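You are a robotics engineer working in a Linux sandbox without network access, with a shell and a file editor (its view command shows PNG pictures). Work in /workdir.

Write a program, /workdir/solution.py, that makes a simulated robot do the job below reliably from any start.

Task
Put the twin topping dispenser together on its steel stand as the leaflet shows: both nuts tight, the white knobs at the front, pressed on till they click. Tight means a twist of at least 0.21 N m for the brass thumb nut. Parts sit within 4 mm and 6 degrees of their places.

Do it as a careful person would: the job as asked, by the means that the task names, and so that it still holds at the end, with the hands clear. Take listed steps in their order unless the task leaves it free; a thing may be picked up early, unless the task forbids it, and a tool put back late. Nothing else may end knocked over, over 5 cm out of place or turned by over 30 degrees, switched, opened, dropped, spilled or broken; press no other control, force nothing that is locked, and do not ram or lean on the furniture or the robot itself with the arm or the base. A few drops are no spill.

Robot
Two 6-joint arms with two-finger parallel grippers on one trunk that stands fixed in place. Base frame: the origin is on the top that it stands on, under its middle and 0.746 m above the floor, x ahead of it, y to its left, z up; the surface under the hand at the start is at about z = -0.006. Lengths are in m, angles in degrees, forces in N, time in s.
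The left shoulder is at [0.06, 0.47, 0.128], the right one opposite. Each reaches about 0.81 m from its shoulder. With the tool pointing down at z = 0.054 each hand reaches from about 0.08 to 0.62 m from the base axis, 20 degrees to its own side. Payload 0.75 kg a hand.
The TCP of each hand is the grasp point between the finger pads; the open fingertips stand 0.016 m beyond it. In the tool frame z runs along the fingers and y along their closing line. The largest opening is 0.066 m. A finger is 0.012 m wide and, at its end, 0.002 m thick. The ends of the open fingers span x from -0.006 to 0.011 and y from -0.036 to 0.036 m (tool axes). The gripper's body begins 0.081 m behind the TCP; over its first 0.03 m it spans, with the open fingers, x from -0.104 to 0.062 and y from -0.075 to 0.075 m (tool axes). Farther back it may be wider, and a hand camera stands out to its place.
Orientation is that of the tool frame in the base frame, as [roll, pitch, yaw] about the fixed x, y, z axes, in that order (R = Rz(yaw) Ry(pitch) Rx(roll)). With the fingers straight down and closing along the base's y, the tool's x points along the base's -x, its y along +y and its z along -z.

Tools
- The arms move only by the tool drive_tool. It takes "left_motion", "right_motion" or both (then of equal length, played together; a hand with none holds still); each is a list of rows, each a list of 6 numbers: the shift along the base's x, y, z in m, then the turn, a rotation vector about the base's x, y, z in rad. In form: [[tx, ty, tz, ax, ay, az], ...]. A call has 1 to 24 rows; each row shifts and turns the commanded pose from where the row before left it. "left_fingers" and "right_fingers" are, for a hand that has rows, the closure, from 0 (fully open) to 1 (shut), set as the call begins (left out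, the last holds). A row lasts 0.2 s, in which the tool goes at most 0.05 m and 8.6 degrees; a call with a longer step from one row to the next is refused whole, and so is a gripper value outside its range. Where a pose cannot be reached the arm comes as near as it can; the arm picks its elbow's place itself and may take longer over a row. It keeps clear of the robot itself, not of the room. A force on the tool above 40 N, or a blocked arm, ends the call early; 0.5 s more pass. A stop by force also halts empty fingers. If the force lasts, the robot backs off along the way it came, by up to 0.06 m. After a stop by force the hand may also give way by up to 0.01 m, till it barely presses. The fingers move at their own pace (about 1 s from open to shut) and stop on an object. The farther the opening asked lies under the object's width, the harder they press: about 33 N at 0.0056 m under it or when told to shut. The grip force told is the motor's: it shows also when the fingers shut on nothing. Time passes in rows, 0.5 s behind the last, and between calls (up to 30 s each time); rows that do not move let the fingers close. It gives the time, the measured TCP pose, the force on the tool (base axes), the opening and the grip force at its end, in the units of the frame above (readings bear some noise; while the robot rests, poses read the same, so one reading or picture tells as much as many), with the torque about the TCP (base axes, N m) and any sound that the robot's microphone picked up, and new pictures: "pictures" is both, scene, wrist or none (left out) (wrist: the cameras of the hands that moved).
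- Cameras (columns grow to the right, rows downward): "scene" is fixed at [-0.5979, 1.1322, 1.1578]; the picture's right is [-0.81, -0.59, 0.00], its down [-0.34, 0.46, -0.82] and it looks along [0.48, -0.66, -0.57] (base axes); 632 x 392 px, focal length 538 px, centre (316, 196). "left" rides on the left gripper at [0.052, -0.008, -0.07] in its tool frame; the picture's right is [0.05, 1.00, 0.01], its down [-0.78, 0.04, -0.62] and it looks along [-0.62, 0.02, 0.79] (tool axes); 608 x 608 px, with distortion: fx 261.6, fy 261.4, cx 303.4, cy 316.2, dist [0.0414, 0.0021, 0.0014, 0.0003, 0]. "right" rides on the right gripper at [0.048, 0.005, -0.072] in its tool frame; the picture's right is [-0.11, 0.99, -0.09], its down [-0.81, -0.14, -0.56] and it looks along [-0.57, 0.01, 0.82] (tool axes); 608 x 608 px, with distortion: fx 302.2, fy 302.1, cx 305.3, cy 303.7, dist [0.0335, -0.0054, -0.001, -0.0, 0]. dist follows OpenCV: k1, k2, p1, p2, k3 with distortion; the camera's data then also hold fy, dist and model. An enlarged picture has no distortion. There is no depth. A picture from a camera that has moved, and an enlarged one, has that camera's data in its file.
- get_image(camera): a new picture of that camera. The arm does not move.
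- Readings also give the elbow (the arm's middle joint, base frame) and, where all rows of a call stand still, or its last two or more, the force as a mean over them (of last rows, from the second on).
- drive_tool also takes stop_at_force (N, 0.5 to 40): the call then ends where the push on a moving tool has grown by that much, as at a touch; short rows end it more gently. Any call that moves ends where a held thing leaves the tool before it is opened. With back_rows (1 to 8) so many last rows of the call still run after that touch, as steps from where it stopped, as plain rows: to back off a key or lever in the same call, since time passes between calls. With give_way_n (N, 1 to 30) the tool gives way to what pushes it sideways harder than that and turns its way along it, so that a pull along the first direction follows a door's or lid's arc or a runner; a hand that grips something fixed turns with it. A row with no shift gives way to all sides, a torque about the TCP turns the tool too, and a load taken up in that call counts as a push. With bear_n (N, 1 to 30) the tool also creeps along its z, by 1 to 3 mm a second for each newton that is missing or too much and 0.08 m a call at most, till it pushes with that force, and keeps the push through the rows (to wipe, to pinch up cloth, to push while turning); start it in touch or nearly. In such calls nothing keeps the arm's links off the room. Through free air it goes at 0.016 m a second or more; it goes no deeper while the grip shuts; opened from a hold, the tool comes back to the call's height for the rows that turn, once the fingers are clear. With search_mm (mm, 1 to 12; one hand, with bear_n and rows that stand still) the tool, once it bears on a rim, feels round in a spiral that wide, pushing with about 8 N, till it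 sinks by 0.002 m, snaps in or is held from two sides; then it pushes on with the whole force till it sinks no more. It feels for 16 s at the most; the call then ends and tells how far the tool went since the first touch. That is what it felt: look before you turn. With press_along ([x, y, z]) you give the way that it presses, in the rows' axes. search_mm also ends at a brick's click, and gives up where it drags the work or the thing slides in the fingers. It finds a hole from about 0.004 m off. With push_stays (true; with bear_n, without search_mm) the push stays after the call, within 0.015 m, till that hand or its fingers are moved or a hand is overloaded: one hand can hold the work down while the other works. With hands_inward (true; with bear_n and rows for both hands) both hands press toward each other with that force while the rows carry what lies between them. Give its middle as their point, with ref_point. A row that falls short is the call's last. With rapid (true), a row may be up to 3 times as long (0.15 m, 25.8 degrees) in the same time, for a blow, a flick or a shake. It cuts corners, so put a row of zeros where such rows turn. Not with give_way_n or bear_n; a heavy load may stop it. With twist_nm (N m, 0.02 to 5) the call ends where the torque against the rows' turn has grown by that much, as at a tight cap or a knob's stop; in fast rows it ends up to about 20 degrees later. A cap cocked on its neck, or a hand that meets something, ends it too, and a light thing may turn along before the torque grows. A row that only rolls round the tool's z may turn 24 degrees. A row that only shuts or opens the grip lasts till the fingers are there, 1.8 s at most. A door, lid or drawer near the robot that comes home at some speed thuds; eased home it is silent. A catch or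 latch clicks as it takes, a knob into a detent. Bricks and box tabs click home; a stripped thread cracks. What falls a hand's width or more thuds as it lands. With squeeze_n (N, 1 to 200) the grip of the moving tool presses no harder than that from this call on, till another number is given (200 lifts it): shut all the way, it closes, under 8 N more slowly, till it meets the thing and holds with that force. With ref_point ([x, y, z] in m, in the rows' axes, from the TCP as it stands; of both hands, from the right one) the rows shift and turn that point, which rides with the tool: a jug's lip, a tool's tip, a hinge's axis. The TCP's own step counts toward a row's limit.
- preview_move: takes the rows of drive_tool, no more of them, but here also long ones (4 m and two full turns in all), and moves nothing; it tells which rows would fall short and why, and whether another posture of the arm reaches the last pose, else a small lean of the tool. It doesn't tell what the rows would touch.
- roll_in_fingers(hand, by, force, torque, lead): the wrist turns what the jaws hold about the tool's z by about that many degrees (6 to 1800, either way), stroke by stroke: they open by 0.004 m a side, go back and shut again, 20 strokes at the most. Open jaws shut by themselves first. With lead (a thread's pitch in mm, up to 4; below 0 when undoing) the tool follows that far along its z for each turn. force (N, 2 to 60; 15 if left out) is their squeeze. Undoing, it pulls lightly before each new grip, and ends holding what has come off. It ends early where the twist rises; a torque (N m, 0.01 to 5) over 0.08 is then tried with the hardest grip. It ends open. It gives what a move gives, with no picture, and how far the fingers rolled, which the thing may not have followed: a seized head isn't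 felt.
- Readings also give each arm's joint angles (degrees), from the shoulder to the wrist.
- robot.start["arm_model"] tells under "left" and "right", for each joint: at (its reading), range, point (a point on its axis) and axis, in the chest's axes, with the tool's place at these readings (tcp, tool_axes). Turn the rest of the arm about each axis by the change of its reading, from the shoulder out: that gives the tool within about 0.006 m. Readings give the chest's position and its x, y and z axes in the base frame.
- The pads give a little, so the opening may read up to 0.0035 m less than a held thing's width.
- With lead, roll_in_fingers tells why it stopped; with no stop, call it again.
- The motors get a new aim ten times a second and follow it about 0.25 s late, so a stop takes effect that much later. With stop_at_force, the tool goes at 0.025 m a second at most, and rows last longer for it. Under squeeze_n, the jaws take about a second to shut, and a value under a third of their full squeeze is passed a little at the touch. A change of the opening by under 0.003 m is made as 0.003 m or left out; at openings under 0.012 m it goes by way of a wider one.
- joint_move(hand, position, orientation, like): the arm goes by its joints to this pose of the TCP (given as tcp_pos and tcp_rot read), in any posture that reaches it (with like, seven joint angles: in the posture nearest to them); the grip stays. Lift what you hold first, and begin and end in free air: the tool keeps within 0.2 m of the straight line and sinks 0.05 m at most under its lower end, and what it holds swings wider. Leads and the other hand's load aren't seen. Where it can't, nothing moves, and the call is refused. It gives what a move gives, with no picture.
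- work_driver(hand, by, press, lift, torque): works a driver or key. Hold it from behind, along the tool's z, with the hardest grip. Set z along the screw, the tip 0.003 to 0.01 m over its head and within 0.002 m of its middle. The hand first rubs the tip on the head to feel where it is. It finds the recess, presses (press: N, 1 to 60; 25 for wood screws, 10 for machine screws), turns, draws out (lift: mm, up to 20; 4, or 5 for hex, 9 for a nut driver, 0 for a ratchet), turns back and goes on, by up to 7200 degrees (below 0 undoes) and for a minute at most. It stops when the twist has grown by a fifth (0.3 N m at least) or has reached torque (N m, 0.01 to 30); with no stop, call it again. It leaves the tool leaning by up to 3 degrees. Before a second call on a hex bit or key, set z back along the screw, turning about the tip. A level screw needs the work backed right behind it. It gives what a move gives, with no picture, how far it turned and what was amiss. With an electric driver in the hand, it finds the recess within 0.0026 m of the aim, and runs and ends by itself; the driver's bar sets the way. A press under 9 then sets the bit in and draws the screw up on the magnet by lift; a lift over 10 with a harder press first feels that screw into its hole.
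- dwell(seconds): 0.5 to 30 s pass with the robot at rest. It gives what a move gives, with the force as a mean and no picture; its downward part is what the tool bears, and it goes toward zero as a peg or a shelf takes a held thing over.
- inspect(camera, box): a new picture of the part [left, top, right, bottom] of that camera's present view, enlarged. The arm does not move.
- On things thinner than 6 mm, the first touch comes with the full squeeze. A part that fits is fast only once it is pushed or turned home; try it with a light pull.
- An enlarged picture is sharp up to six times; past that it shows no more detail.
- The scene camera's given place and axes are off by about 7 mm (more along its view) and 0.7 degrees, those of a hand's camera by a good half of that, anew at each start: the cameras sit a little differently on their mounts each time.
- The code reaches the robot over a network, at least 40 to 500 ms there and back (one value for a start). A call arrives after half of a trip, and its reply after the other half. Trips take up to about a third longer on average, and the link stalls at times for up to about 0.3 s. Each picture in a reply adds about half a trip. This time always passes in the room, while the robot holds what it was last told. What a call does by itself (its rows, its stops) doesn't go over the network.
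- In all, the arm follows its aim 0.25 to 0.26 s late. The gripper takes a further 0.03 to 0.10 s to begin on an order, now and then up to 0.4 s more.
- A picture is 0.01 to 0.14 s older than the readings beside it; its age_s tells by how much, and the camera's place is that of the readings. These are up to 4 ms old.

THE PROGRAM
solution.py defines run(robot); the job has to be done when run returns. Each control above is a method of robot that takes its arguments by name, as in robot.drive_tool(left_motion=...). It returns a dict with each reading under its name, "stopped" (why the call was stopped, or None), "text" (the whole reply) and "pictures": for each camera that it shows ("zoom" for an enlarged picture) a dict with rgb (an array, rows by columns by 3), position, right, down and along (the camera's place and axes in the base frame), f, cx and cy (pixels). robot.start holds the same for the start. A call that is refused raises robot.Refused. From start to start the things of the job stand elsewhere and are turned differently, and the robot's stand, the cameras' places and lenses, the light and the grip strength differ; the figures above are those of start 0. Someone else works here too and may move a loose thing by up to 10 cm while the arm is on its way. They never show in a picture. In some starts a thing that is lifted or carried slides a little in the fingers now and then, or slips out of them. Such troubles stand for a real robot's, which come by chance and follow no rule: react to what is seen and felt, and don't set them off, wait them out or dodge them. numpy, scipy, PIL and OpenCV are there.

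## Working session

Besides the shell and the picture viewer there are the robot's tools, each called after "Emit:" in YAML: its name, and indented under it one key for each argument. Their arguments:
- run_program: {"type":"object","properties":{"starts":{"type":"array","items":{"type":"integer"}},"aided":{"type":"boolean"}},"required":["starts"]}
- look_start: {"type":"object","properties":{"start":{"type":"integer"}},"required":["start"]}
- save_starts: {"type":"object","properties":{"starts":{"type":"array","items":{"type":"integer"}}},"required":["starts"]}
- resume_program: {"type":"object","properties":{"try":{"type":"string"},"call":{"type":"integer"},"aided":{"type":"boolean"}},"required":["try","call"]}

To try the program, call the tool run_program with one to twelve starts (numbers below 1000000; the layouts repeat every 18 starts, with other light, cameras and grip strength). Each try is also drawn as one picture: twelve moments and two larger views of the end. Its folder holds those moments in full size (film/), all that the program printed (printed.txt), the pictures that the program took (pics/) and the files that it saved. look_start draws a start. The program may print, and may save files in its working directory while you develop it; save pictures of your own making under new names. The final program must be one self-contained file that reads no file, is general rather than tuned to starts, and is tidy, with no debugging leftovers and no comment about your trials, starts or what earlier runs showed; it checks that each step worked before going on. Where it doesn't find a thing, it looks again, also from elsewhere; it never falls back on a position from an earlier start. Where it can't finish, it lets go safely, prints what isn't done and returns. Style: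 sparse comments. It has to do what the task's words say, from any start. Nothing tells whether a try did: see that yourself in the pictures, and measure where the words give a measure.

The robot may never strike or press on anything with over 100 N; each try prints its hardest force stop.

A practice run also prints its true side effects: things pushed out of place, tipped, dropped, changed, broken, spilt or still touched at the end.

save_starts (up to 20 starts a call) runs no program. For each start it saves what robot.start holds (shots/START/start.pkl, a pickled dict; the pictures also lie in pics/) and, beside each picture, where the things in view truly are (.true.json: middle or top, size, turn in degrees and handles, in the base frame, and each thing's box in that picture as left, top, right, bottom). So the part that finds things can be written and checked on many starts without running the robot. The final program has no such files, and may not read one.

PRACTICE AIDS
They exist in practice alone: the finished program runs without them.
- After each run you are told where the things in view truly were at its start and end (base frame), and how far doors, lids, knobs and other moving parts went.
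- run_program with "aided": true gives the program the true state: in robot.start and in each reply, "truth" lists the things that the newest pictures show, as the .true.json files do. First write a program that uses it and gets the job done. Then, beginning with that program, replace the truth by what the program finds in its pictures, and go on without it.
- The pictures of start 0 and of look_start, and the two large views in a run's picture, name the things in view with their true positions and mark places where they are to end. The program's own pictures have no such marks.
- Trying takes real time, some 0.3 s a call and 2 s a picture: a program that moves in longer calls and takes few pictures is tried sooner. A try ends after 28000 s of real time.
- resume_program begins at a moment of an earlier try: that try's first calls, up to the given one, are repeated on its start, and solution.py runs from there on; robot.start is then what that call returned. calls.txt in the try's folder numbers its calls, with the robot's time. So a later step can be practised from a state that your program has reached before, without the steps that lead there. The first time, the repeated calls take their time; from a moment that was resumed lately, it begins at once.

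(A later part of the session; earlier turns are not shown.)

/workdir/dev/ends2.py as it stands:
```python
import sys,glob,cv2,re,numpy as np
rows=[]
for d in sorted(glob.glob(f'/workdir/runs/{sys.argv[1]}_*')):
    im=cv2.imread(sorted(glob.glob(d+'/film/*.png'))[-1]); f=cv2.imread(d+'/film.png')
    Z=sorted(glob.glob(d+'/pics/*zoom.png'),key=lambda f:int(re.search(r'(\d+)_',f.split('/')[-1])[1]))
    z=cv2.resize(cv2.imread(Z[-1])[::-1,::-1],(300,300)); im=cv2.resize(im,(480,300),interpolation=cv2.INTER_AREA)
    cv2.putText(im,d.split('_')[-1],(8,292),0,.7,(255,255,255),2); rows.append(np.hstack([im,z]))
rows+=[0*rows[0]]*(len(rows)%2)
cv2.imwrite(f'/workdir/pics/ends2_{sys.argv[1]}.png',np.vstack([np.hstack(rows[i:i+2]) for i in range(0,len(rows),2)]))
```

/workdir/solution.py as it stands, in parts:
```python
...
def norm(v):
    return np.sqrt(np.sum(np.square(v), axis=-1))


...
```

Emit:
run_program:
  starts: [160,161,162,163,164,166]

```text
start 160: the program ran to its end; ended at 2129 s after 974 calls; force stops 0; side effects: none; picture: runs/085_start160/film.png
truly, at the start (base frame, m): spill dish middle [0.116, -0.081, 0.0], turned 73.0 degrees; dispenser bridge middle [0.221, -0.034, 0.006], turned 89.0 degrees; topping chute middle [0.144, 0.308, 0.017], turned -98.0 degrees; paddle wheel middle [0.352, 0.306, 0.01], turned -92.0 degrees; topping hopper middle [0.567, 0.159, 0.051], turned -153.0 degrees; hopper lid middle [0.447, 0.174, 0.004], turned 66.0 degrees; topping chute middle [0.503, -0.036, 0.017], turned 166.0 degrees; paddle wheel middle [0.251, -0.396, 0.01], turned -100.0 degrees; topping hopper middle [0.325, -0.48, 0.051], turned 153.0 degrees; hopper lid middle [0.477, -0.11, 0.004], turned -92.0 degrees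; brass thumb nut middle [0.165, 0.064, -0.002], turned -40.0 degrees; paddle knob middle [0.245, 0.312, 0.011], turned 117.0 degrees; brass thumb nut middle [0.312, -0.284, -0.002], turned -86.0 degrees; paddle knob middle [0.278, 0.246, 0.011], turned -64.0 degrees; dispenser stand middle [0.337, -0.029, 0.051], turned -98.0 degrees; bridge rest middle [0.22, -0.026, -0.004], turned -97.0 degrees
truly, at the end (base frame, m): spill dish middle [0.339, -0.028, 0.013], turned 82.0 degrees; dispenser bridge middle [0.338, -0.029, 0.096], turned 82.0 degrees; topping chute middle [0.346, 0.02, 0.103], turned 82.0 degrees; topping hopper middle [0.346, 0.02, 0.181], turned -98.0 degrees; hopper lid middle [0.347, 0.021, 0.247], turned 82.0 degrees; topping hopper middle [0.331, -0.077, 0.181], turned -97.0 degrees; hopper lid middle [0.331, -0.076, 0.247], turned 83.0 degrees; brass thumb nut middle [0.355, 0.092, 0.108], turned 57.0 degrees; paddle knob middle [0.302, 0.025, 0.128], turned -98.0 degrees; paddle knob middle [0.289, -0.07, 0.128], turned -98.0 degrees; leaflet middle [0.545, -0.408, 0.129], turned -89.0 degrees; knob rest middle [0.262, 0.279, -0.006], turned -63.0 degrees
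The dispenser is put together.

start 161: the program ran to its end; ended at 3640 s after 1608 calls; force stops 0; side effects: none; picture: runs/085_start161/film.png
truly, at the start (base frame, m): spill dish middle [0.225, -0.396, 0.005], turned -10.0 degrees; dispenser bridge middle [0.264, 0.091, 0.012], turned 90.0 degrees; topping chute middle [0.465, 0.457, 0.021], turned -31.0 degrees; paddle wheel middle [0.409, 0.396, 0.014], turned -92.0 degrees; topping hopper middle [0.669, 0.18, 0.053], turned -146.0 degrees; hopper lid middle [0.459, 0.272, 0.009], turned 119.0 degrees; topping chute middle [0.102, -0.246, 0.021], turned -95.0 degrees; paddle wheel middle [0.451, -0.143, 0.014], turned -111.0 degrees; topping hopper middle [0.473, -0.25, 0.053], turned 13.0 degrees; hopper lid middle [0.525, 0.026, 0.009], turned 24.0 degrees; brass thumb nut middle [0.347, 0.286, 0.003], turned -63.0 degrees; paddle knob middle [0.234, 0.397, 0.016], turned -118.0 degrees; brass thumb nut middle [0.174, -0.093, 0.003], turned -97.0 degrees; paddle knob middle [0.203, 0.334, 0.016], turned 64.0 degrees; dispenser stand middle [0.392, 0.068, 0.053], turned -91.0 degrees; bridge rest middle [0.264, 0.076, 0.002], turned -94.0 degrees
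truly, at the end (base frame, m): spill dish middle [0.394, 0.069, 0.017], turned -91.0 degrees; dispenser bridge middle [0.392, 0.069, 0.096], turned 89.0 degrees; topping hopper middle [0.393, 0.116, 0.176], turned -90.0 degrees; hopper lid middle [0.39, 0.024, 0.24], turned 89.0 degrees; topping chute middle [0.391, 0.023, 0.103], turned -91.0 degrees; topping hopper middle [0.391, 0.023, 0.176], turned -91.0 degrees; hopper lid middle [0.393, 0.115, 0.24], turned 90.0 degrees; brass thumb nut middle [0.395, 0.184, 0.108], turned -52.0 degrees; paddle knob middle [0.35, 0.026, 0.126], turned -93.0 degrees; brass thumb nut middle [0.39, -0.047, 0.108], turned -74.0 degrees; paddle knob middle [0.352, 0.117, 0.126], turned -91.0 degrees; knob rest middle [0.218, 0.365, 0.0], turned -116.0 degrees; leaflet middle [0.687, -0.293, 0.136], turned -88.0 degrees
Setback: a dish has turned in the fingers.
Setback: a chute has been moved.
The dispenser is put together.

start 162: the program ran to its end; ended at 2015 s after 1007 calls; force stops 0; side effects: none; picture: runs/085_start162/film.png
truly, at the start (base frame, m): spill dish middle [0.198, -0.482, 0.005], turned -87.0 degrees; dispenser bridge middle [0.199, -0.047, 0.009], turned 95.0 degrees; topping chute middle [0.219, 0.401, 0.023], turned -151.0 degrees; paddle wheel middle [0.247, 0.307, 0.016], turned -50.0 degrees; topping hopper middle [0.464, 0.274, 0.061], turned -59.0 degrees; hopper lid middle [0.421, 0.395, 0.009], turned 61.0 degrees; topping chute middle [0.2, -0.253, 0.023], turned 165.0 degrees; paddle wheel middle [0.437, -0.245, 0.016], turned -74.0 degrees; topping hopper middle [0.549, 0.019, 0.061], turned -171.0 degrees; hopper lid middle [0.424, -0.492, 0.009], turned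 -27.0 degrees; brass thumb nut middle [0.196, 0.167, 0.002], turned -92.0 degrees; paddle knob middle [0.133, 0.293, 0.018], turned -130.0 degrees; brass thumb nut middle [0.342, -0.26, 0.002], turned -88.0 degrees; paddle knob middle [0.092, 0.229, 0.017], turned 55.0 degrees; dispenser stand middle [0.359, -0.047, 0.061], turned -85.0 degrees; bridge rest middle [0.197, -0.054, -0.001], turned -86.0 degrees
truly, at the end (base frame, m): spill dish middle [0.358, -0.046, 0.019], turned 95.0 degrees; dispenser bridge middle [0.359, -0.048, 0.111], turned 95.0 degrees; topping chute middle [0.354, 0.006, 0.119], turned -86.0 degrees; topping hopper middle [0.362, -0.103, 0.204], turned 95.0 degrees; hopper lid middle [0.354, 0.006, 0.278], turned -86.0 degrees; topping chute middle [0.362, -0.102, 0.119], turned -85.0 degrees; topping hopper middle [0.354, 0.006, 0.204], turned -86.0 degrees; hopper lid middle [0.362, -0.103, 0.278], turned -85.0 degrees; brass thumb nut middle [0.348, 0.087, 0.124], turned -82.0 degrees; paddle knob middle [0.315, -0.107, 0.146], turned -86.0 degrees; brass thumb nut middle [0.37, -0.181, 0.124], turned -2.0 degrees; paddle knob middle [0.307, 0.001, 0.146], turned -86.0 degrees; knob rest middle [0.114, 0.259, -0.001], turned -119.0 degrees; leaflet middle [0.663, -0.335, 0.134], turned -84.0 degrees
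The dispenser is put together.

start 163: the program ran to its end; ended at 2006 s after 1012 calls; force stops 0; side effects: none; picture: runs/085_start163/film.png
truly, at the start (base frame, m): spill dish middle [0.148, -0.291, 0.0], turned -80.0 degrees; dispenser bridge middle [0.261, 0.046, 0.006], turned 99.0 degrees; topping chute middle [0.033, 0.266, 0.017], turned -104.0 degrees; paddle wheel middle [0.356, 0.422, 0.01], turned -71.0 degrees; topping hopper middle [0.559, 0.33, 0.053], turned -73.0 degrees; hopper lid middle [0.544, 0.131, 0.004], turned 153.0 degrees; topping chute middle [0.491, -0.178, 0.017], turned 124.0 degrees; paddle wheel middle [0.327, -0.232, 0.01], turned -55.0 degrees; topping hopper middle [0.522, -0.328, 0.053], turned 134.0 degrees; hopper lid middle [0.502, -0.041, 0.004], turned 15.0 degrees; brass thumb nut middle [0.293, 0.282, -0.002], turned -86.0 degrees; paddle knob middle [0.238, 0.444, 0.012], turned -88.0 degrees; brass thumb nut middle [0.144, 0.001, -0.002], turned -13.0 degrees; paddle knob middle [0.244, 0.372, 0.012], turned 92.0 degrees; dispenser stand middle [0.374, 0.061, 0.053], turned -85.0 degrees; bridge rest middle [0.249, 0.049, -0.004], turned -85.0 degrees
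truly, at the end (base frame, m): spill dish middle [0.375, 0.062, 0.013], turned 95.0 degrees; dispenser bridge middle [0.373, 0.062, 0.1], turned 95.0 degrees; topping chute middle [0.368, 0.112, 0.107], turned -86.0 degrees; topping hopper middle [0.368, 0.112, 0.187], turned -86.0 degrees; hopper lid middle [0.367, 0.113, 0.256], turned 94.0 degrees; topping chute middle [0.378, 0.011, 0.107], turned -85.0 degrees; topping hopper middle [0.378, 0.011, 0.187], turned 95.0 degrees; hopper lid middle [0.378, 0.011, 0.256], turned -85.0 degrees; paddle knob middle [0.334, 0.007, 0.132], turned -86.0 degrees; brass thumb nut middle [0.386, -0.065, 0.112], turned -83.0 degrees; paddle knob middle [0.324, 0.109, 0.132], turned -86.0 degrees; knob rest middle [0.241, 0.408, -0.005], turned -85.0 degrees; wooden n letter middle [0.341, -0.789, 0.033], turned -85.0 degrees; wooden r letter middle [0.432, -0.781, 0.033], turned 95.0 degrees
The dispenser is put together.

start 164: the program ran to its end; ended at 1996 s after 1024 calls; force stops 0; side effects: none; picture: runs/085_start164/film.png
truly, at the start (base frame, m): spill dish middle [0.23, -0.296, 0.002], turned -73.0 degrees; dispenser bridge middle [0.167, 0.036, 0.008], turned 89.0 degrees; topping chute middle [0.299, 0.213, 0.019], turned -56.0 degrees; paddle wheel middle [0.187, 0.313, 0.013], turned -101.0 degrees; topping hopper middle [0.436, 0.23, 0.055], turned 166.0 degrees; hopper lid middle [0.297, 0.455, 0.006], turned -61.0 degrees; topping chute middle [0.05, -0.272, 0.019], turned -132.0 degrees; paddle wheel middle [0.424, -0.25, 0.013], turned -85.0 degrees; topping hopper middle [0.46, 0.013, 0.055], turned 102.0 degrees; hopper lid middle [0.435, -0.451, 0.006], turned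 -174.0 degrees; brass thumb nut middle [0.077, 0.121, 0.0], turned -111.0 degrees; paddle knob middle [0.03, 0.309, 0.014], turned 104.0 degrees; brass thumb nut middle [0.272, -0.21, 0.0], turned -78.0 degrees; paddle knob middle [0.047, 0.242, 0.014], turned -68.0 degrees; leaflet middle [0.615, -0.273, 0.115], turned -81.0 degrees
truly, at the end (base frame, m): spill dish middle [0.296, 0.01, 0.015], turned -83.0 degrees; dispenser bridge middle [0.294, 0.01, 0.101], turned 97.0 degrees; topping chute middle [0.288, 0.059, 0.108], turned -83.0 degrees; topping hopper middle [0.288, 0.059, 0.187], turned -83.0 degrees; hopper lid middle [0.288, 0.059, 0.255], turned 97.0 degrees; topping chute middle [0.3, -0.04, 0.108], turned -83.0 degrees; topping hopper middle [0.3, -0.04, 0.187], turned 97.0 degrees; hopper lid middle [0.301, -0.041, 0.255], turned 97.0 degrees; brass thumb nut middle [0.28, 0.132, 0.113], turned 175.0 degrees; paddle knob middle [0.245, 0.053, 0.133], turned -83.0 degrees; brass thumb nut middle [0.309, -0.115, 0.113], turned -151.0 degrees; paddle knob middle [0.257, -0.046, 0.133], turned -83.0 degrees; leaflet middle [0.615, -0.273, 0.115], turned -81.0 degrees; knob rest middle [0.039, 0.276, -0.003], turned -76.0 degrees
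The dispenser is put together.

start 166: the program ran to its end; ended at 2458 s after 1066 calls; force stops 0; side effects: none; picture: runs/085_start166/film.png
truly, at the start (base frame, m): spill dish middle [0.11, -0.31, 0.007], turned -41.0 degrees; dispenser bridge middle [0.267, 0.078, 0.014], turned 94.0 degrees; topping chute middle [0.496, 0.39, 0.024], turned -133.0 degrees; paddle wheel middle [0.41, 0.451, 0.017], turned -93.0 degrees; topping hopper middle [0.515, 0.515, 0.06], turned 93.0 degrees; hopper lid middle [0.291, 0.543, 0.011], turned 9.0 degrees; topping chute middle [0.291, -0.347, 0.024], turned 23.0 degrees; paddle wheel middle [0.338, -0.254, 0.017], turned -87.0 degrees; topping hopper middle [0.491, -0.214, 0.06], turned -44.0 degrees; hopper lid middle [0.476, -0.351, 0.011], turned -67.0 degrees; brass thumb nut middle [0.267, 0.306, 0.005], turned -77.0 degrees; paddle knob middle [0.191, 0.313, 0.019], turned -33.0 degrees; brass thumb nut middle [0.246, -0.107, 0.005], turned 99.0 degrees; paddle knob middle [0.153, 0.253, 0.019], turned -33.0 degrees; dispenser stand middle [0.385, 0.073, 0.06], turned -90.0 degrees; bridge rest middle [0.267, 0.078, 0.003], turned -86.0 degrees
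truly, at the end (base frame, m): spill dish middle [0.386, 0.072, 0.02], turned -89.0 degrees; dispenser bridge middle [0.386, 0.072, 0.107], turned 90.0 degrees; topping chute middle [0.386, 0.123, 0.114], turned 90.0 degrees; topping hopper middle [0.387, 0.123, 0.195], turned 90.0 degrees; hopper lid middle [0.387, 0.123, 0.264], turned 90.0 degrees; topping chute middle [0.387, 0.021, 0.114], turned -90.0 degrees; topping hopper middle [0.387, 0.021, 0.195], turned -90.0 degrees; hopper lid middle [0.386, 0.02, 0.264], turned -90.0 degrees; brass thumb nut middle [0.385, 0.199, 0.119], turned -95.0 degrees; paddle knob middle [0.341, 0.122, 0.14], turned -90.0 degrees; brass thumb nut middle [0.386, -0.054, 0.119], turned 58.0 degrees; paddle knob middle [0.342, 0.02, 0.14], turned -90.0 degrees; knob rest middle [0.174, 0.283, 0.001], turned -123.0 degrees; wooden n letter middle [0.288, -0.777, 0.035], turned -90.0 degrees; wooden r letter middle [0.37, -0.776, 0.035], turned 90.0 degrees; leaflet middle [0.674, -0.283, 0.127], turned -89.0 degrees
The dispenser is put together.
```

```bash
cd /workdir && md5sum solution.py dev/final_v3.py && ls -d runs/08* && python3 dev/ends2.py 085 && ls pics/ends2_085.png
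```

```text
bc969ea49cfafdb7fb4982d4df449881  solution.py
bc969ea49cfafdb7fb4982d4df449881  dev/final_v3.py
runs/080_start129
runs/082_start149
runs/082_start150
runs/082_start151
runs/082_start152
runs/082_start153
runs/082_start154
runs/083_start155
runs/083_start156
runs/083_start157
runs/083_start158
runs/083_start159
runs/083_start165
runs/085_start160
runs/085_start161
runs/085_start162
runs/085_start163
runs/085_start164
runs/085_start166
pics/ends2_085.png
```

View /workdir/pics/ends2_085.png

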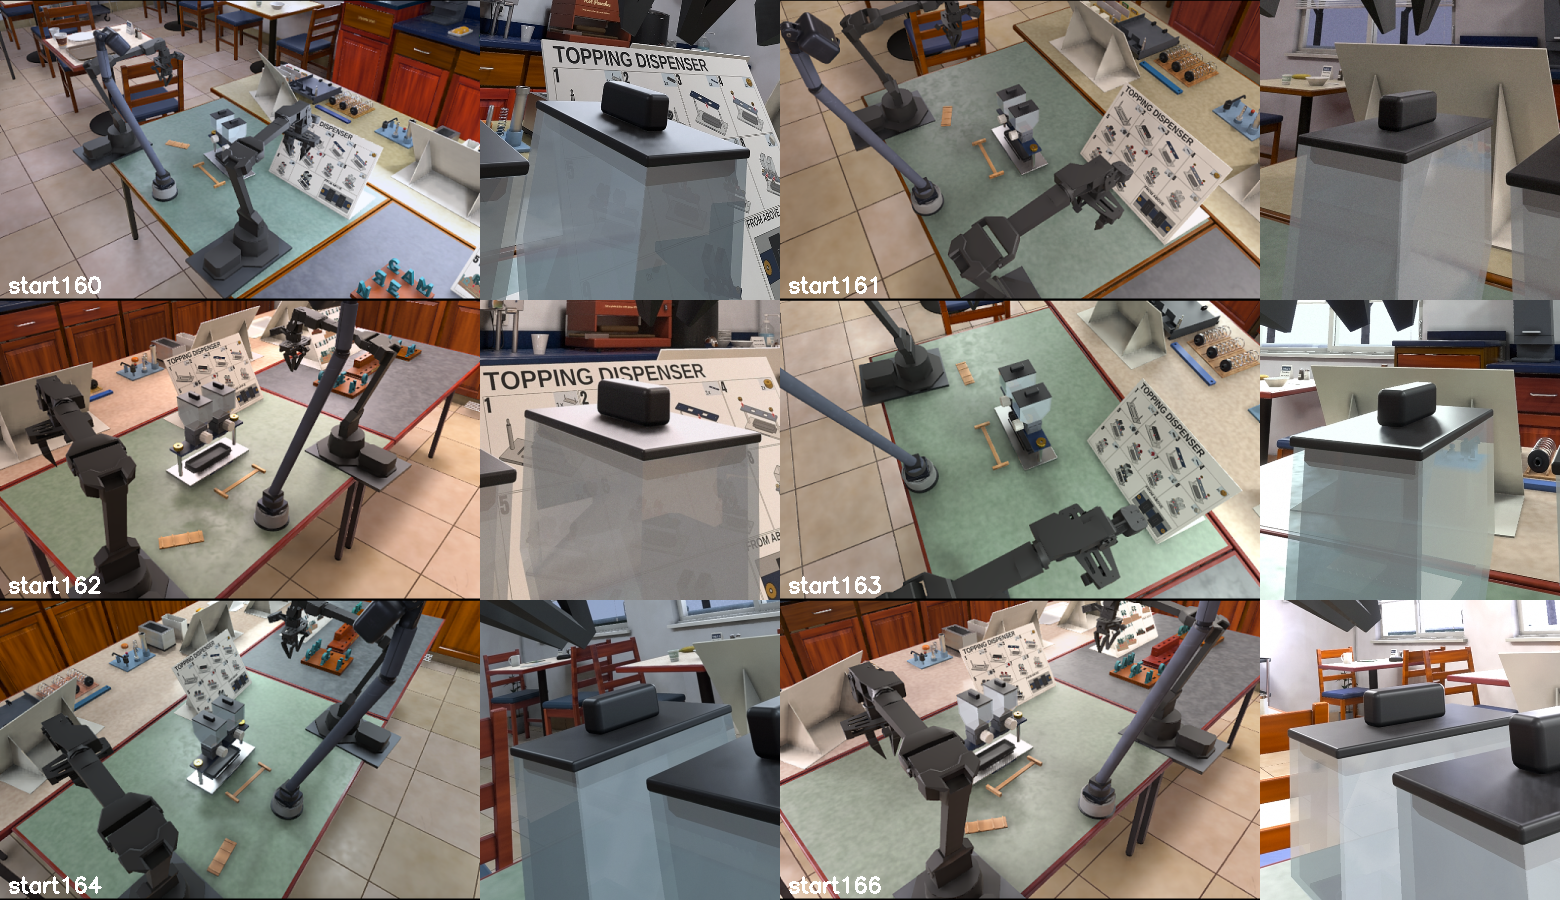

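```bash
cd /workdir && for d in runs/085_*; do echo $d $(grep -i -o "thud\|snap\|click\|crack\|left the\|slipped" $d/calls.txt | sort | uniq -c | tr '\n' ' '); done; sed -n '100,103p' runs/085_start161/calls.txt | cut -c1-250; grep -v "drive_tool\|get_image\|inspect" runs/085_start161/calls.txt | head -5 | cut -c1-200; ls runs/085_start161
```

```text
runs/085_start160
runs/085_start161
runs/085_start162
runs/085_start163
runs/085_start164
runs/085_start166
100 242.5 s drive_tool
101 243.7 s joint_move
102 248.9 s drive_tool
103 250.1 s joint_move
1 1.0 s joint_move
3 5.2 s joint_move
38 92.4 s joint_move
40 97.0 s joint_move
54 120.0 s joint_move
calls.txt
film
film.png
pics
printed.txt
solution.py
```

Emit:
run_program:
  starts: [167,168,169,170,171,172]

```text
start 167: the program ran to its end; ended at 2111 s after 1023 calls; force stops 0; side effects: none; picture: runs/086_start167/film.png
truly, at the start (base frame, m): spill dish middle [0.077, -0.305, 0.009], turned 161.0 degrees; dispenser bridge middle [0.133, 0.01, 0.016], turned 90.0 degrees; topping chute middle [0.252, 0.461, 0.026], turned 161.0 degrees; paddle wheel middle [0.294, 0.321, 0.019], turned -71.0 degrees; topping hopper middle [0.49, 0.115, 0.061], turned -109.0 degrees; hopper lid middle [0.448, 0.307, 0.013], turned -100.0 degrees; topping chute middle [0.121, -0.232, 0.026], turned -127.0 degrees; paddle wheel middle [0.219, -0.322, 0.019], turned -100.0 degrees; topping hopper middle [0.262, -0.186, 0.061], turned -83.0 degrees; hopper lid middle [0.37, -0.249, 0.013], turned -123.0 degrees; brass thumb nut middle [0.189, 0.259, 0.008], turned -111.0 degrees; paddle knob middle [0.136, 0.292, 0.022], turned 104.0 degrees; brass thumb nut middle [0.193, -0.121, 0.008], turned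 -93.0 degrees; paddle knob middle [0.135, 0.218, 0.021], turned 97.0 degrees; dispenser stand middle [0.308, 0.039, 0.061], turned -85.0 degrees; bridge rest middle [0.141, 0.02, 0.006], turned -93.0 degrees
truly, at the end (base frame, m): spill dish middle [0.31, 0.041, 0.022], turned 95.0 degrees; dispenser bridge middle [0.309, 0.039, 0.106], turned 95.0 degrees; topping chute middle [0.305, 0.087, 0.113], turned 96.0 degrees; topping hopper middle [0.305, 0.088, 0.19], turned -84.0 degrees; hopper lid middle [0.306, 0.088, 0.256], turned -84.0 degrees; topping chute middle [0.313, -0.01, 0.113], turned -86.0 degrees; topping hopper middle [0.313, -0.01, 0.19], turned -86.0 degrees; hopper lid middle [0.312, -0.01, 0.256], turned -86.0 degrees; brass thumb nut middle [0.299, 0.16, 0.117], turned -83.0 degrees; paddle knob middle [0.27, -0.013, 0.137], turned -85.0 degrees; brass thumb nut middle [0.318, -0.082, 0.117], turned 160.0 degrees; paddle knob middle [0.263, 0.083, 0.137], turned -84.0 degrees; leaflet middle [0.574, -0.292, 0.13], turned -91.0 degrees; knob rest middle [0.135, 0.254, 0.004], turned -91.0 degrees; wooden g letter middle [0.339, -0.808, 0.037], turned -91.0 degrees; wooden r letter middle [0.26, -0.807, 0.037], turned 89.0 degrees
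Setback: a chute has been moved.
The dispenser is put together.

start 168: the program ran to its end; ended at 1968 s after 984 calls; force stops 0; side effects: none; picture: runs/086_start168/film.png
truly, at the start (base frame, m): spill dish middle [0.393, -0.424, 0.001], turned 36.0 degrees; dispenser bridge middle [0.198, 0.033, 0.008], turned 80.0 degrees; topping chute middle [0.552, 0.257, 0.017], turned -129.0 degrees; paddle wheel middle [0.37, 0.327, 0.011], turned -58.0 degrees; topping hopper middle [0.484, 0.149, 0.051], turned -147.0 degrees; hopper lid middle [0.511, 0.328, 0.005], turned 115.0 degrees; topping chute middle [0.522, -0.031, 0.017], turned 153.0 degrees; paddle wheel middle [0.307, -0.181, 0.011], turned -80.0 degrees; topping hopper middle [0.446, -0.15, 0.051], turned 105.0 degrees; hopper lid middle [0.193, -0.237, 0.005], turned -166.0 degrees; brass thumb nut middle [0.287, 0.255, -0.001], turned 51.0 degrees; paddle knob middle [0.244, 0.449, 0.013], turned -23.0 degrees; brass thumb nut middle [0.211, -0.132, -0.001], turned 15.0 degrees; paddle knob middle [0.218, 0.383, 0.013], turned 68.0 degrees; dispenser stand middle [0.369, 0.044, 0.051], turned -83.0 degrees; bridge rest middle [0.205, 0.059, -0.002], turned -105.0 degrees
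truly, at the end (base frame, m): spill dish middle [0.369, 0.042, 0.013], turned 97.0 degrees; dispenser bridge middle [0.369, 0.045, 0.095], turned 97.0 degrees; topping chute middle [0.363, 0.092, 0.102], turned 97.0 degrees; topping hopper middle [0.363, 0.092, 0.178], turned -83.0 degrees; hopper lid middle [0.364, 0.092, 0.243], turned 97.0 degrees; topping chute middle [0.375, -0.003, 0.102], turned 97.0 degrees; topping hopper middle [0.375, -0.003, 0.178], turned 97.0 degrees; hopper lid middle [0.376, -0.004, 0.243], turned -83.0 degrees; brass thumb nut middle [0.355, 0.162, 0.107], turned -86.0 degrees; paddle knob middle [0.333, -0.008, 0.126], turned -83.0 degrees; brass thumb nut middle [0.385, -0.074, 0.107], turned 154.0 degrees; paddle knob middle [0.321, 0.087, 0.126], turned -83.0 degrees; knob rest middle [0.232, 0.417, -0.004], turned -112.0 degrees; leaflet middle [0.64, -0.298, 0.125], turned -91.0 degrees; wooden r letter middle [0.369, -0.798, 0.034], turned 92.0 degrees; wooden n letter middle [0.278, -0.8, 0.034], turned -88.0 degrees
The dispenser is put together.

start 169: the program ran to its end; ended at 2547 s after 1134 calls; force stops 0; side effects: none; picture: runs/086_start169/film.png
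truly, at the start (base frame, m): spill dish middle [0.024, -0.271, 0.004], turned 44.0 degrees; dispenser bridge middle [0.246, 0.01, 0.01], turned 81.0 degrees; topping chute middle [0.5, 0.011, 0.021], turned -13.0 degrees; paddle wheel middle [0.431, 0.188, 0.014], turned -54.0 degrees; topping hopper middle [0.597, 0.253, 0.056], turned 164.0 degrees; hopper lid middle [0.47, 0.319, 0.008], turned -82.0 degrees; topping chute middle [0.536, -0.125, 0.021], turned 122.0 degrees; paddle wheel middle [0.32, -0.394, 0.014], turned -74.0 degrees; topping hopper middle [0.324, -0.267, 0.056], turned -26.0 degrees; hopper lid middle [0.351, -0.546, 0.008], turned -28.0 degrees; brass thumb nut middle [0.133, 0.161, 0.002], turned -44.0 degrees; paddle knob middle [0.216, 0.358, 0.016], turned 73.0 degrees; brass thumb nut middle [0.23, -0.187, 0.002], turned -175.0 degrees; paddle knob middle [0.196, 0.292, 0.016], turned 64.0 degrees; leaflet middle [0.59, -0.427, 0.13], turned -92.0 degrees; knob rest middle [0.206, 0.325, -0.001], turned -107.0 degrees
truly, at the end (base frame, m): spill dish middle [0.367, -0.055, 0.017], turned 87.0 degrees; dispenser bridge middle [0.364, -0.055, 0.102], turned 87.0 degrees; topping chute middle [0.367, -0.005, 0.109], turned -93.0 degrees; topping hopper middle [0.367, -0.005, 0.188], turned 86.0 degrees; hopper lid middle [0.367, -0.005, 0.257], turned -94.0 degrees; topping chute middle [0.362, -0.104, 0.109], turned 87.0 degrees; topping hopper middle [0.362, -0.104, 0.188], turned -94.0 degrees; hopper lid middle [0.362, -0.103, 0.257], turned 86.0 degrees; brass thumb nut middle [0.371, 0.069, 0.114], turned -1.0 degrees; paddle knob middle [0.323, -0.004, 0.134], turned -92.0 degrees; brass thumb nut middle [0.359, -0.179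, 0.114], turned 90.0 degrees; paddle knob middle [0.316, -0.1, 0.134], turned -95.0 degrees; knob rest middle [0.206, 0.325, -0.001], turned -107.0 degrees; leaflet middle [0.59, -0.427, 0.13], turned -92.0 degrees
The dispenser is put together.

start 170: the program ran to its end; ended at 2323 s after 1043 calls; force stops 0; side effects: none; picture: runs/086_start170/film.png
truly, at the start (base frame, m): spill dish middle [0.374, -0.499, 0.009], turned -89.0 degrees; dispenser bridge middle [0.293, -0.072, 0.015], turned 99.0 degrees; topping chute middle [0.24, 0.351, 0.026], turned 84.0 degrees; paddle wheel middle [0.308, 0.256, 0.019], turned -53.0 degrees; topping hopper middle [0.573, -0.034, 0.061], turned 140.0 degrees; hopper lid middle [0.531, 0.117, 0.013], turned 72.0 degrees; topping chute middle [0.369, -0.259, 0.026], turned -167.0 degrees; paddle wheel middle [0.324, -0.367, 0.019], turned -72.0 degrees; topping hopper middle [0.5, -0.333, 0.061], turned -105.0 degrees; hopper lid middle [0.548, -0.51, 0.013], turned 173.0 degrees; brass thumb nut middle [0.224, 0.111, 0.007], turned -97.0 degrees; paddle knob middle [0.138, 0.207, 0.021], turned 103.0 degrees; brass thumb nut middle [0.227, -0.296, 0.007], turned -28.0 degrees; paddle knob middle [0.147, 0.14, 0.021], turned 98.0 degrees; leaflet middle [0.688, -0.371, 0.132], turned -84.0 degrees; bridge rest middle [0.285, -0.09, 0.005], turned -84.0 degrees
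truly, at the end (base frame, m): spill dish middle [0.393, -0.048, 0.022], turned 94.0 degrees; dispenser bridge middle [0.392, -0.048, 0.107], turned 94.0 degrees; topping hopper middle [0.389, 0.0, 0.192], turned 95.0 degrees; hopper lid middle [0.388, 0.0, 0.259], turned 95.0 degrees; topping chute middle [0.396, -0.098, 0.114], turned -86.0 degrees; topping hopper middle [0.395, -0.098, 0.192], turned -86.0 degrees; hopper lid middle [0.395, -0.098, 0.259], turned 94.0 degrees; brass thumb nut middle [0.383, 0.074, 0.118], turned 69.0 degrees; paddle knob middle [0.346, -0.003, 0.138], turned -86.0 degrees; brass thumb nut middle [0.4, -0.171, 0.118], turned 140.0 degrees; paddle knob middle [0.352, -0.1, 0.138], turned -87.0 degrees; leaflet middle [0.688, -0.371, 0.132], turned -84.0 degrees; knob rest middle [0.142, 0.174, 0.004], turned -82.0 degrees; bridge rest middle [0.285, -0.09, 0.005], turned -84.0 degrees
Setback: the left hand does not get where it should.
The dispenser is put together.

start 171: the program ran to its end; ended at 2599 s after 1218 calls; force stops 0; side effects: none; picture: runs/086_start171/film.png
truly, at the start (base frame, m): spill dish middle [0.067, -0.322, 0.002], turned -166.0 degrees; dispenser bridge middle [0.152, 0.007, 0.009], turned 64.0 degrees; topping chute middle [0.058, 0.287, 0.02], turned 172.0 degrees; paddle wheel middle [0.215, 0.188, 0.013], turned -99.0 degrees; topping hopper middle [0.426, 0.39, 0.056], turned -91.0 degrees; hopper lid middle [0.42, 0.261, 0.006], turned 82.0 degrees; topping chute middle [0.324, -0.339, 0.02], turned 15.0 degrees; paddle wheel middle [0.212, -0.362, 0.013], turned -96.0 degrees; topping hopper middle [0.482, -0.083, 0.056], turned -69.0 degrees; hopper lid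 middle [0.315, -0.464, 0.006], turned 17.0 degrees; brass thumb nut middle [0.312, 0.143, 0.0], turned -72.0 degrees; paddle knob middle [0.142, 0.253, 0.014], turned 88.0 degrees; brass thumb nut middle [0.19, -0.205, 0.0], turned -118.0 degrees; paddle knob middle [0.14, 0.185, 0.014], turned 88.0 degrees; leaflet middle [0.548, -0.4, 0.122], turned -96.0 degrees; knob rest middle [0.141, 0.219, -0.003], turned -92.0 degrees
truly, at the end (base frame, m): spill dish middle [0.304, -0.048, 0.016], turned -95.0 degrees; dispenser bridge middle [0.303, -0.048, 0.103], turned 85.0 degrees; topping chute middle [0.307, 0.003, 0.11], turned 86.0 degrees; topping hopper middle [0.307, 0.003, 0.19], turned -94.0 degrees; hopper lid middle [0.306, 0.003, 0.26], turned 86.0 degrees; topping chute middle [0.299, -0.098, 0.11], turned 85.0 degrees; topping hopper middle [0.299, -0.098, 0.19], turned -95.0 degrees; hopper lid middle [0.299, -0.098, 0.26], turned -95.0 degrees; brass thumb nut middle [0.314, 0.079, 0.115], turned 100.0 degrees; paddle knob middle [0.262, 0.006, 0.135], turned -94.0 degrees; brass thumb nut middle [0.293, -0.173, 0.115], turned 15.0 degrees; paddle knob middle [0.253, -0.093, 0.135], turned -96.0 degrees; leaflet middle [0.548, -0.4, 0.122], turned -96.0 degrees; knob rest middle [0.141, 0.218, -0.003], turned -91.0 degrees
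Setback: a nut slipped out of the fingers.
Setback: a hopper has been moved.
The dispenser is put together.

start 172: the program ran to its end; ended at 2613 s after 1195 calls; force stops 0; side effects: none; picture: runs/086_start172/film.png
truly, at the start (base frame, m): spill dish middle [0.079, -0.241, 0.008], turned -5.0 degrees; dispenser bridge middle [0.205, 0.013, 0.014], turned 76.0 degrees; topping chute middle [0.293, 0.465, 0.025], turned 56.0 degrees; paddle wheel middle [0.486, 0.223, 0.018], turned -91.0 degrees; topping hopper middle [0.58, 0.001, 0.061], turned -116.0 degrees; hopper lid middle [0.524, 0.317, 0.012], turned -178.0 degrees; topping chute middle [0.248, -0.348, 0.025], turned 112.0 degrees; paddle wheel middle [0.351, -0.352, 0.018], turned -127.0 degrees; topping hopper middle [0.455, -0.279, 0.061], turned -108.0 degrees; hopper lid middle [0.481, -0.39, 0.012], turned 67.0 degrees; brass thumb nut middle [0.304, 0.215, 0.006], turned -114.0 degrees; paddle knob middle [0.177, 0.327, 0.02], turned -79.0 degrees; brass thumb nut middle [0.225, -0.211, 0.006], turned 161.0 degrees; paddle knob middle [0.195, 0.256, 0.02], turned 104.0 degrees; knob rest middle [0.186, 0.292, 0.003], turned -76.0 degrees
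truly, at the end (base frame, m): spill dish middle [0.375, -0.004, 0.021], turned 88.0 degrees; dispenser bridge middle [0.375, -0.005, 0.108], turned 89.0 degrees; topping chute middle [0.377, 0.045, 0.115], turned -92.0 degrees; paddle wheel middle [0.367, 0.046, 0.141], turned -94.0 degrees; topping hopper middle [0.376, 0.045, 0.196], turned -92.0 degrees; hopper lid middle [0.376, 0.046, 0.265], turned -93.0 degrees; topping chute middle [0.375, -0.056, 0.115], turned 89.0 degrees; paddle wheel middle [0.365, -0.057, 0.141], turned -91.0 degrees; topping hopper middle [0.375, -0.057, 0.196], turned -91.0 degrees; hopper lid middle [0.375, -0.057, 0.265], turned 89.0 degrees; brass thumb nut middle [0.379, 0.122, 0.12], turned -171.0 degrees; paddle knob middle [0.33, -0.056, 0.141], turned -91.0 degrees; brass thumb nut middle [0.373, -0.131, 0.12], turned 163.0 degrees; paddle knob middle [0.332, 0.048, 0.141], turned -94.0 degrees; knob rest middle [0.186, 0.291, 0.003], turned -77.0 degrees; leaflet middle [0.652, -0.341, 0.124], turned -91.0 degrees
The dispenser is put together.
```

```bash
cd /workdir && md5sum solution.py dev/final_v3.py runs/086_start172/solution.py runs/085_start160/solution.py && python3 dev/ends2.py 086 && grep -n "log(\|show(\|checkpoint\|traceback\|truth\|pickle\|print(" solution.py; python3 - <<'E'
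import numpy as np
# bridge (x,y,yaw), dish, then hoppers, lids, knobs (x,y,yaw) from the run replies, in mm and degrees
R={160:((338,-29,82),(339,-28,82),[(346,20,-98),(331,-77,-97)],[(347,21,82),(331,-76,83)],[(302,25,-98),(289,-70,-98)]),
161:((392,69,89),(394,69,-91),[(393,116,-90),(391,23,-91)],[(393,115,90),(390,24,89)],[(352,117,-91),(350,26,-93)]),
162:((359,-48,95),(358,-46,95),[(354,6,-86),(362,-103,95)],[(354,6,-86),(362,-103,-85)],[(307,1,-86),(315,-107,-86)]),
163:((373,62,95),(375,62,95),[(368,112,-86),(378,11,95)],[(367,113,94),(378,11,-85)],[(324,109,-86),(334,7,-86)]),
164:((294,10,97),(296,10,-83),[(288,59,-83),(300,-40,97)],[(288,59,97),(301,-41,97)],[(245,53,-83),(257,-46,-83)]),
166:((386,72,90),(386,72,-89),[(387,123,90),(387,21,-90)],[(387,123,90),(386,20,-90)],[(341,122,-90),(342,20,-90)]),
167:((309,39,95),(310,41,95),[(305,88,-84),(313,-10,-86)],[(306,88,-84),(312,-10,-86)],[(263,83,-84),(270,-13,-85)]),
168:((369,45,97),(369,42,97),[(363,92,-83),(375,-3,97)],[(364,92,97),(376,-4,-83)],[(321,87,-83),(333,-8,-83)]),
169:((364,-55,87),(367,-55,87),[(367,-5,86),(362,-104,-94)],[(367,-5,-94),(362,-103,86)],[(323,-4,-92),(316,-100,-95)]),
170:((392,-48,94),(393,-48,94),[(389,0,95),(395,-98,-86)],[(388,0,95),(395,-98,94)],[(346,-3,-86),(352,-100,-87)]),
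171:((303,-48,85),(304,-48,-95),[(307,3,-94),(299,-98,-95)],[(306,3,86),(299,-98,-95)],[(262,6,-94),(253,-93,-96)]),
172:((375,-5,89),(375,-4,88),[(376,45,-92),(375,-57,-91)],[(376,46,-93),(375,-57,89)],[(332,48,-94),(330,-56,-91)])}
for n,(b,d,H,L,K) in R.items():
    a=np.radians(b[2]); y=np.array([np.cos(a),np.sin(a)]); x=np.array([y[1],-y[0]]); c=np.array(b[:2]); w=np.hypot(*np.subtract(H[0],H[1])[:2])/2
    e=lambda p,q:np.linalg.norm(np.array(p[:2])-q); t=lambda p:abs((p[2]-b[2]+90)%180-90)
    print(n,'dish %.1f'%e(d,c),'hopper/lid %.1f'%max(e(p,c+s*w*y) for P in (H,L) for p,s in zip(P,(1,-1))),'knob %.1f'%max(e(p,c+s*w*y-.875*w*x) for p,s in zip(K,(1,-1))),'deg',max(map(t,[d]+H+L+K)))
E
```

```text
bc969ea49cfafdb7fb4982d4df449881  solution.py
bc969ea49cfafdb7fb4982d4df449881  dev/final_v3.py
bc969ea49cfafdb7fb4982d4df449881  runs/086_start172/solution.py
bc969ea49cfafdb7fb4982d4df449881  runs/085_start160/solution.py
255:    grey = np.log(view.rgb.astype(np.float32).mean(2) + 5)
806:        layer = np.log(sample(view.rgb, pixels).astype(np.float32) + 8)
1652:                options.append((np.exp(np.mean(np.log(seen))) / np.sqrt(distance), sight, arm.readings(tool)))
2255:                print(f"Setback: {mishap}.")
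2282:    print(job.report())
160 dish 1.4 hopper/lid 2.6 knob 1.7 deg 1
161 dish 2.0 hopper/lid 1.9 knob 2.8 deg 2
162 dish 2.2 hopper/lid 1.8 knob 1.3 deg 1
163 dish 2.0 hopper/lid 1.6 knob 1.0 deg 1
164 dish 2.0 hopper/lid 1.8 knob 1.2 deg 0
166 dish 0.0 hopper/lid 1.0 knob 1.2 deg 1
167 dish 2.2 hopper/lid 1.3 knob 1.7 deg 1
168 dish 3.0 hopper/lid 1.9 knob 0.7 deg 0
169 dish 3.0 hopper/lid 1.6 knob 3.1 deg 2
170 dish 1.0 hopper/lid 1.1 knob 1.0 deg 1
171 dish 1.0 hopper/lid 1.5 knob 2.1 deg 1
172 dish 1.0 hopper/lid 1.3 knob 1.4 deg 3
```

View /workdir/pics/ends2_086.png

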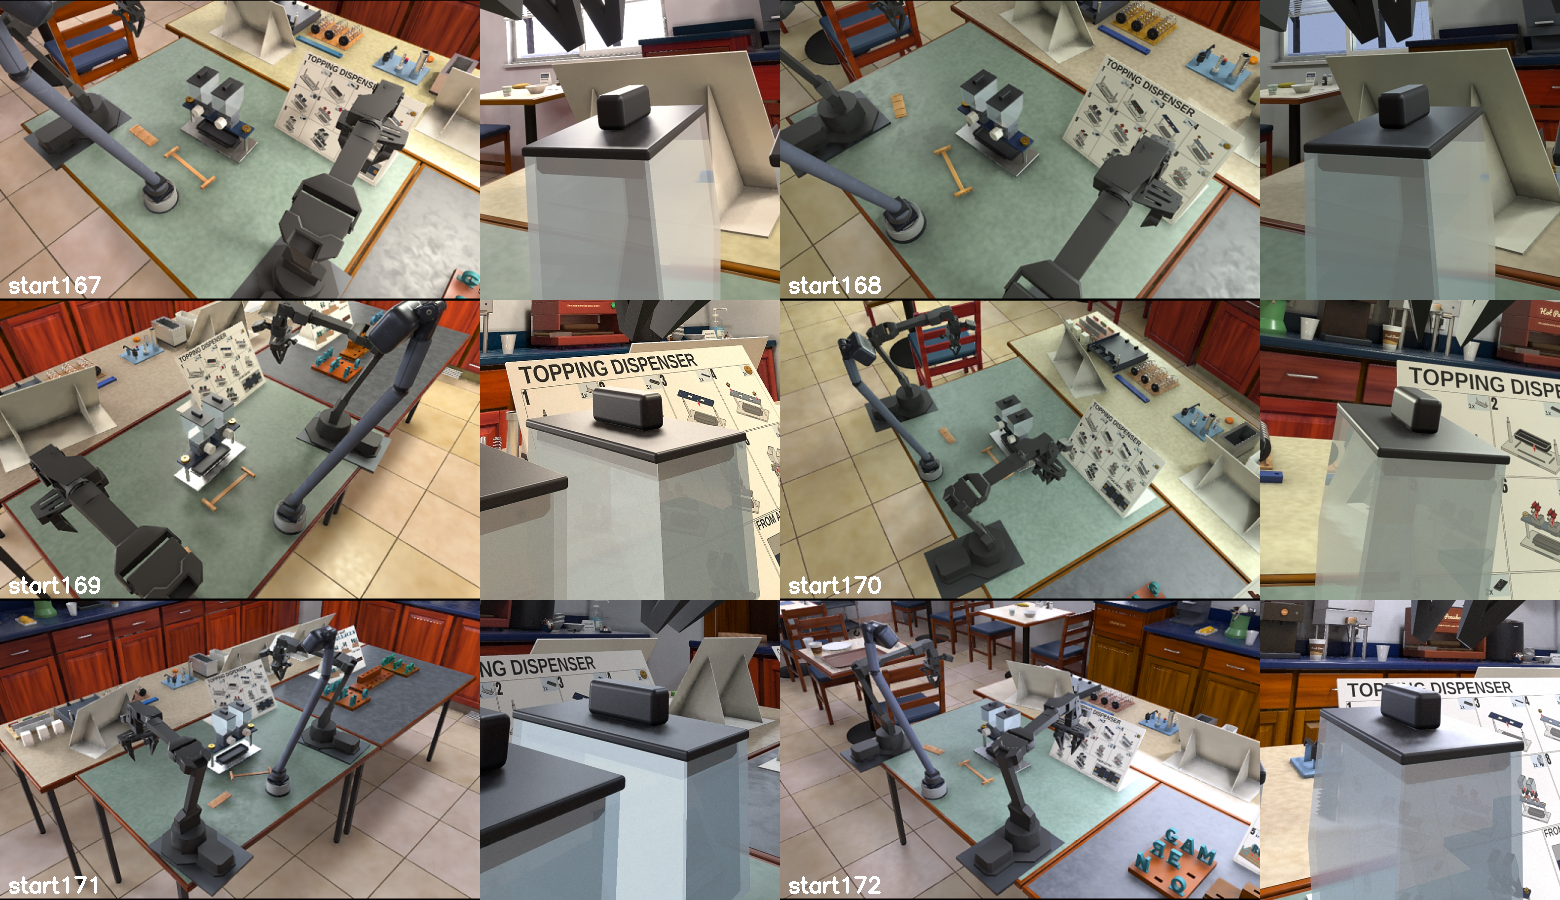

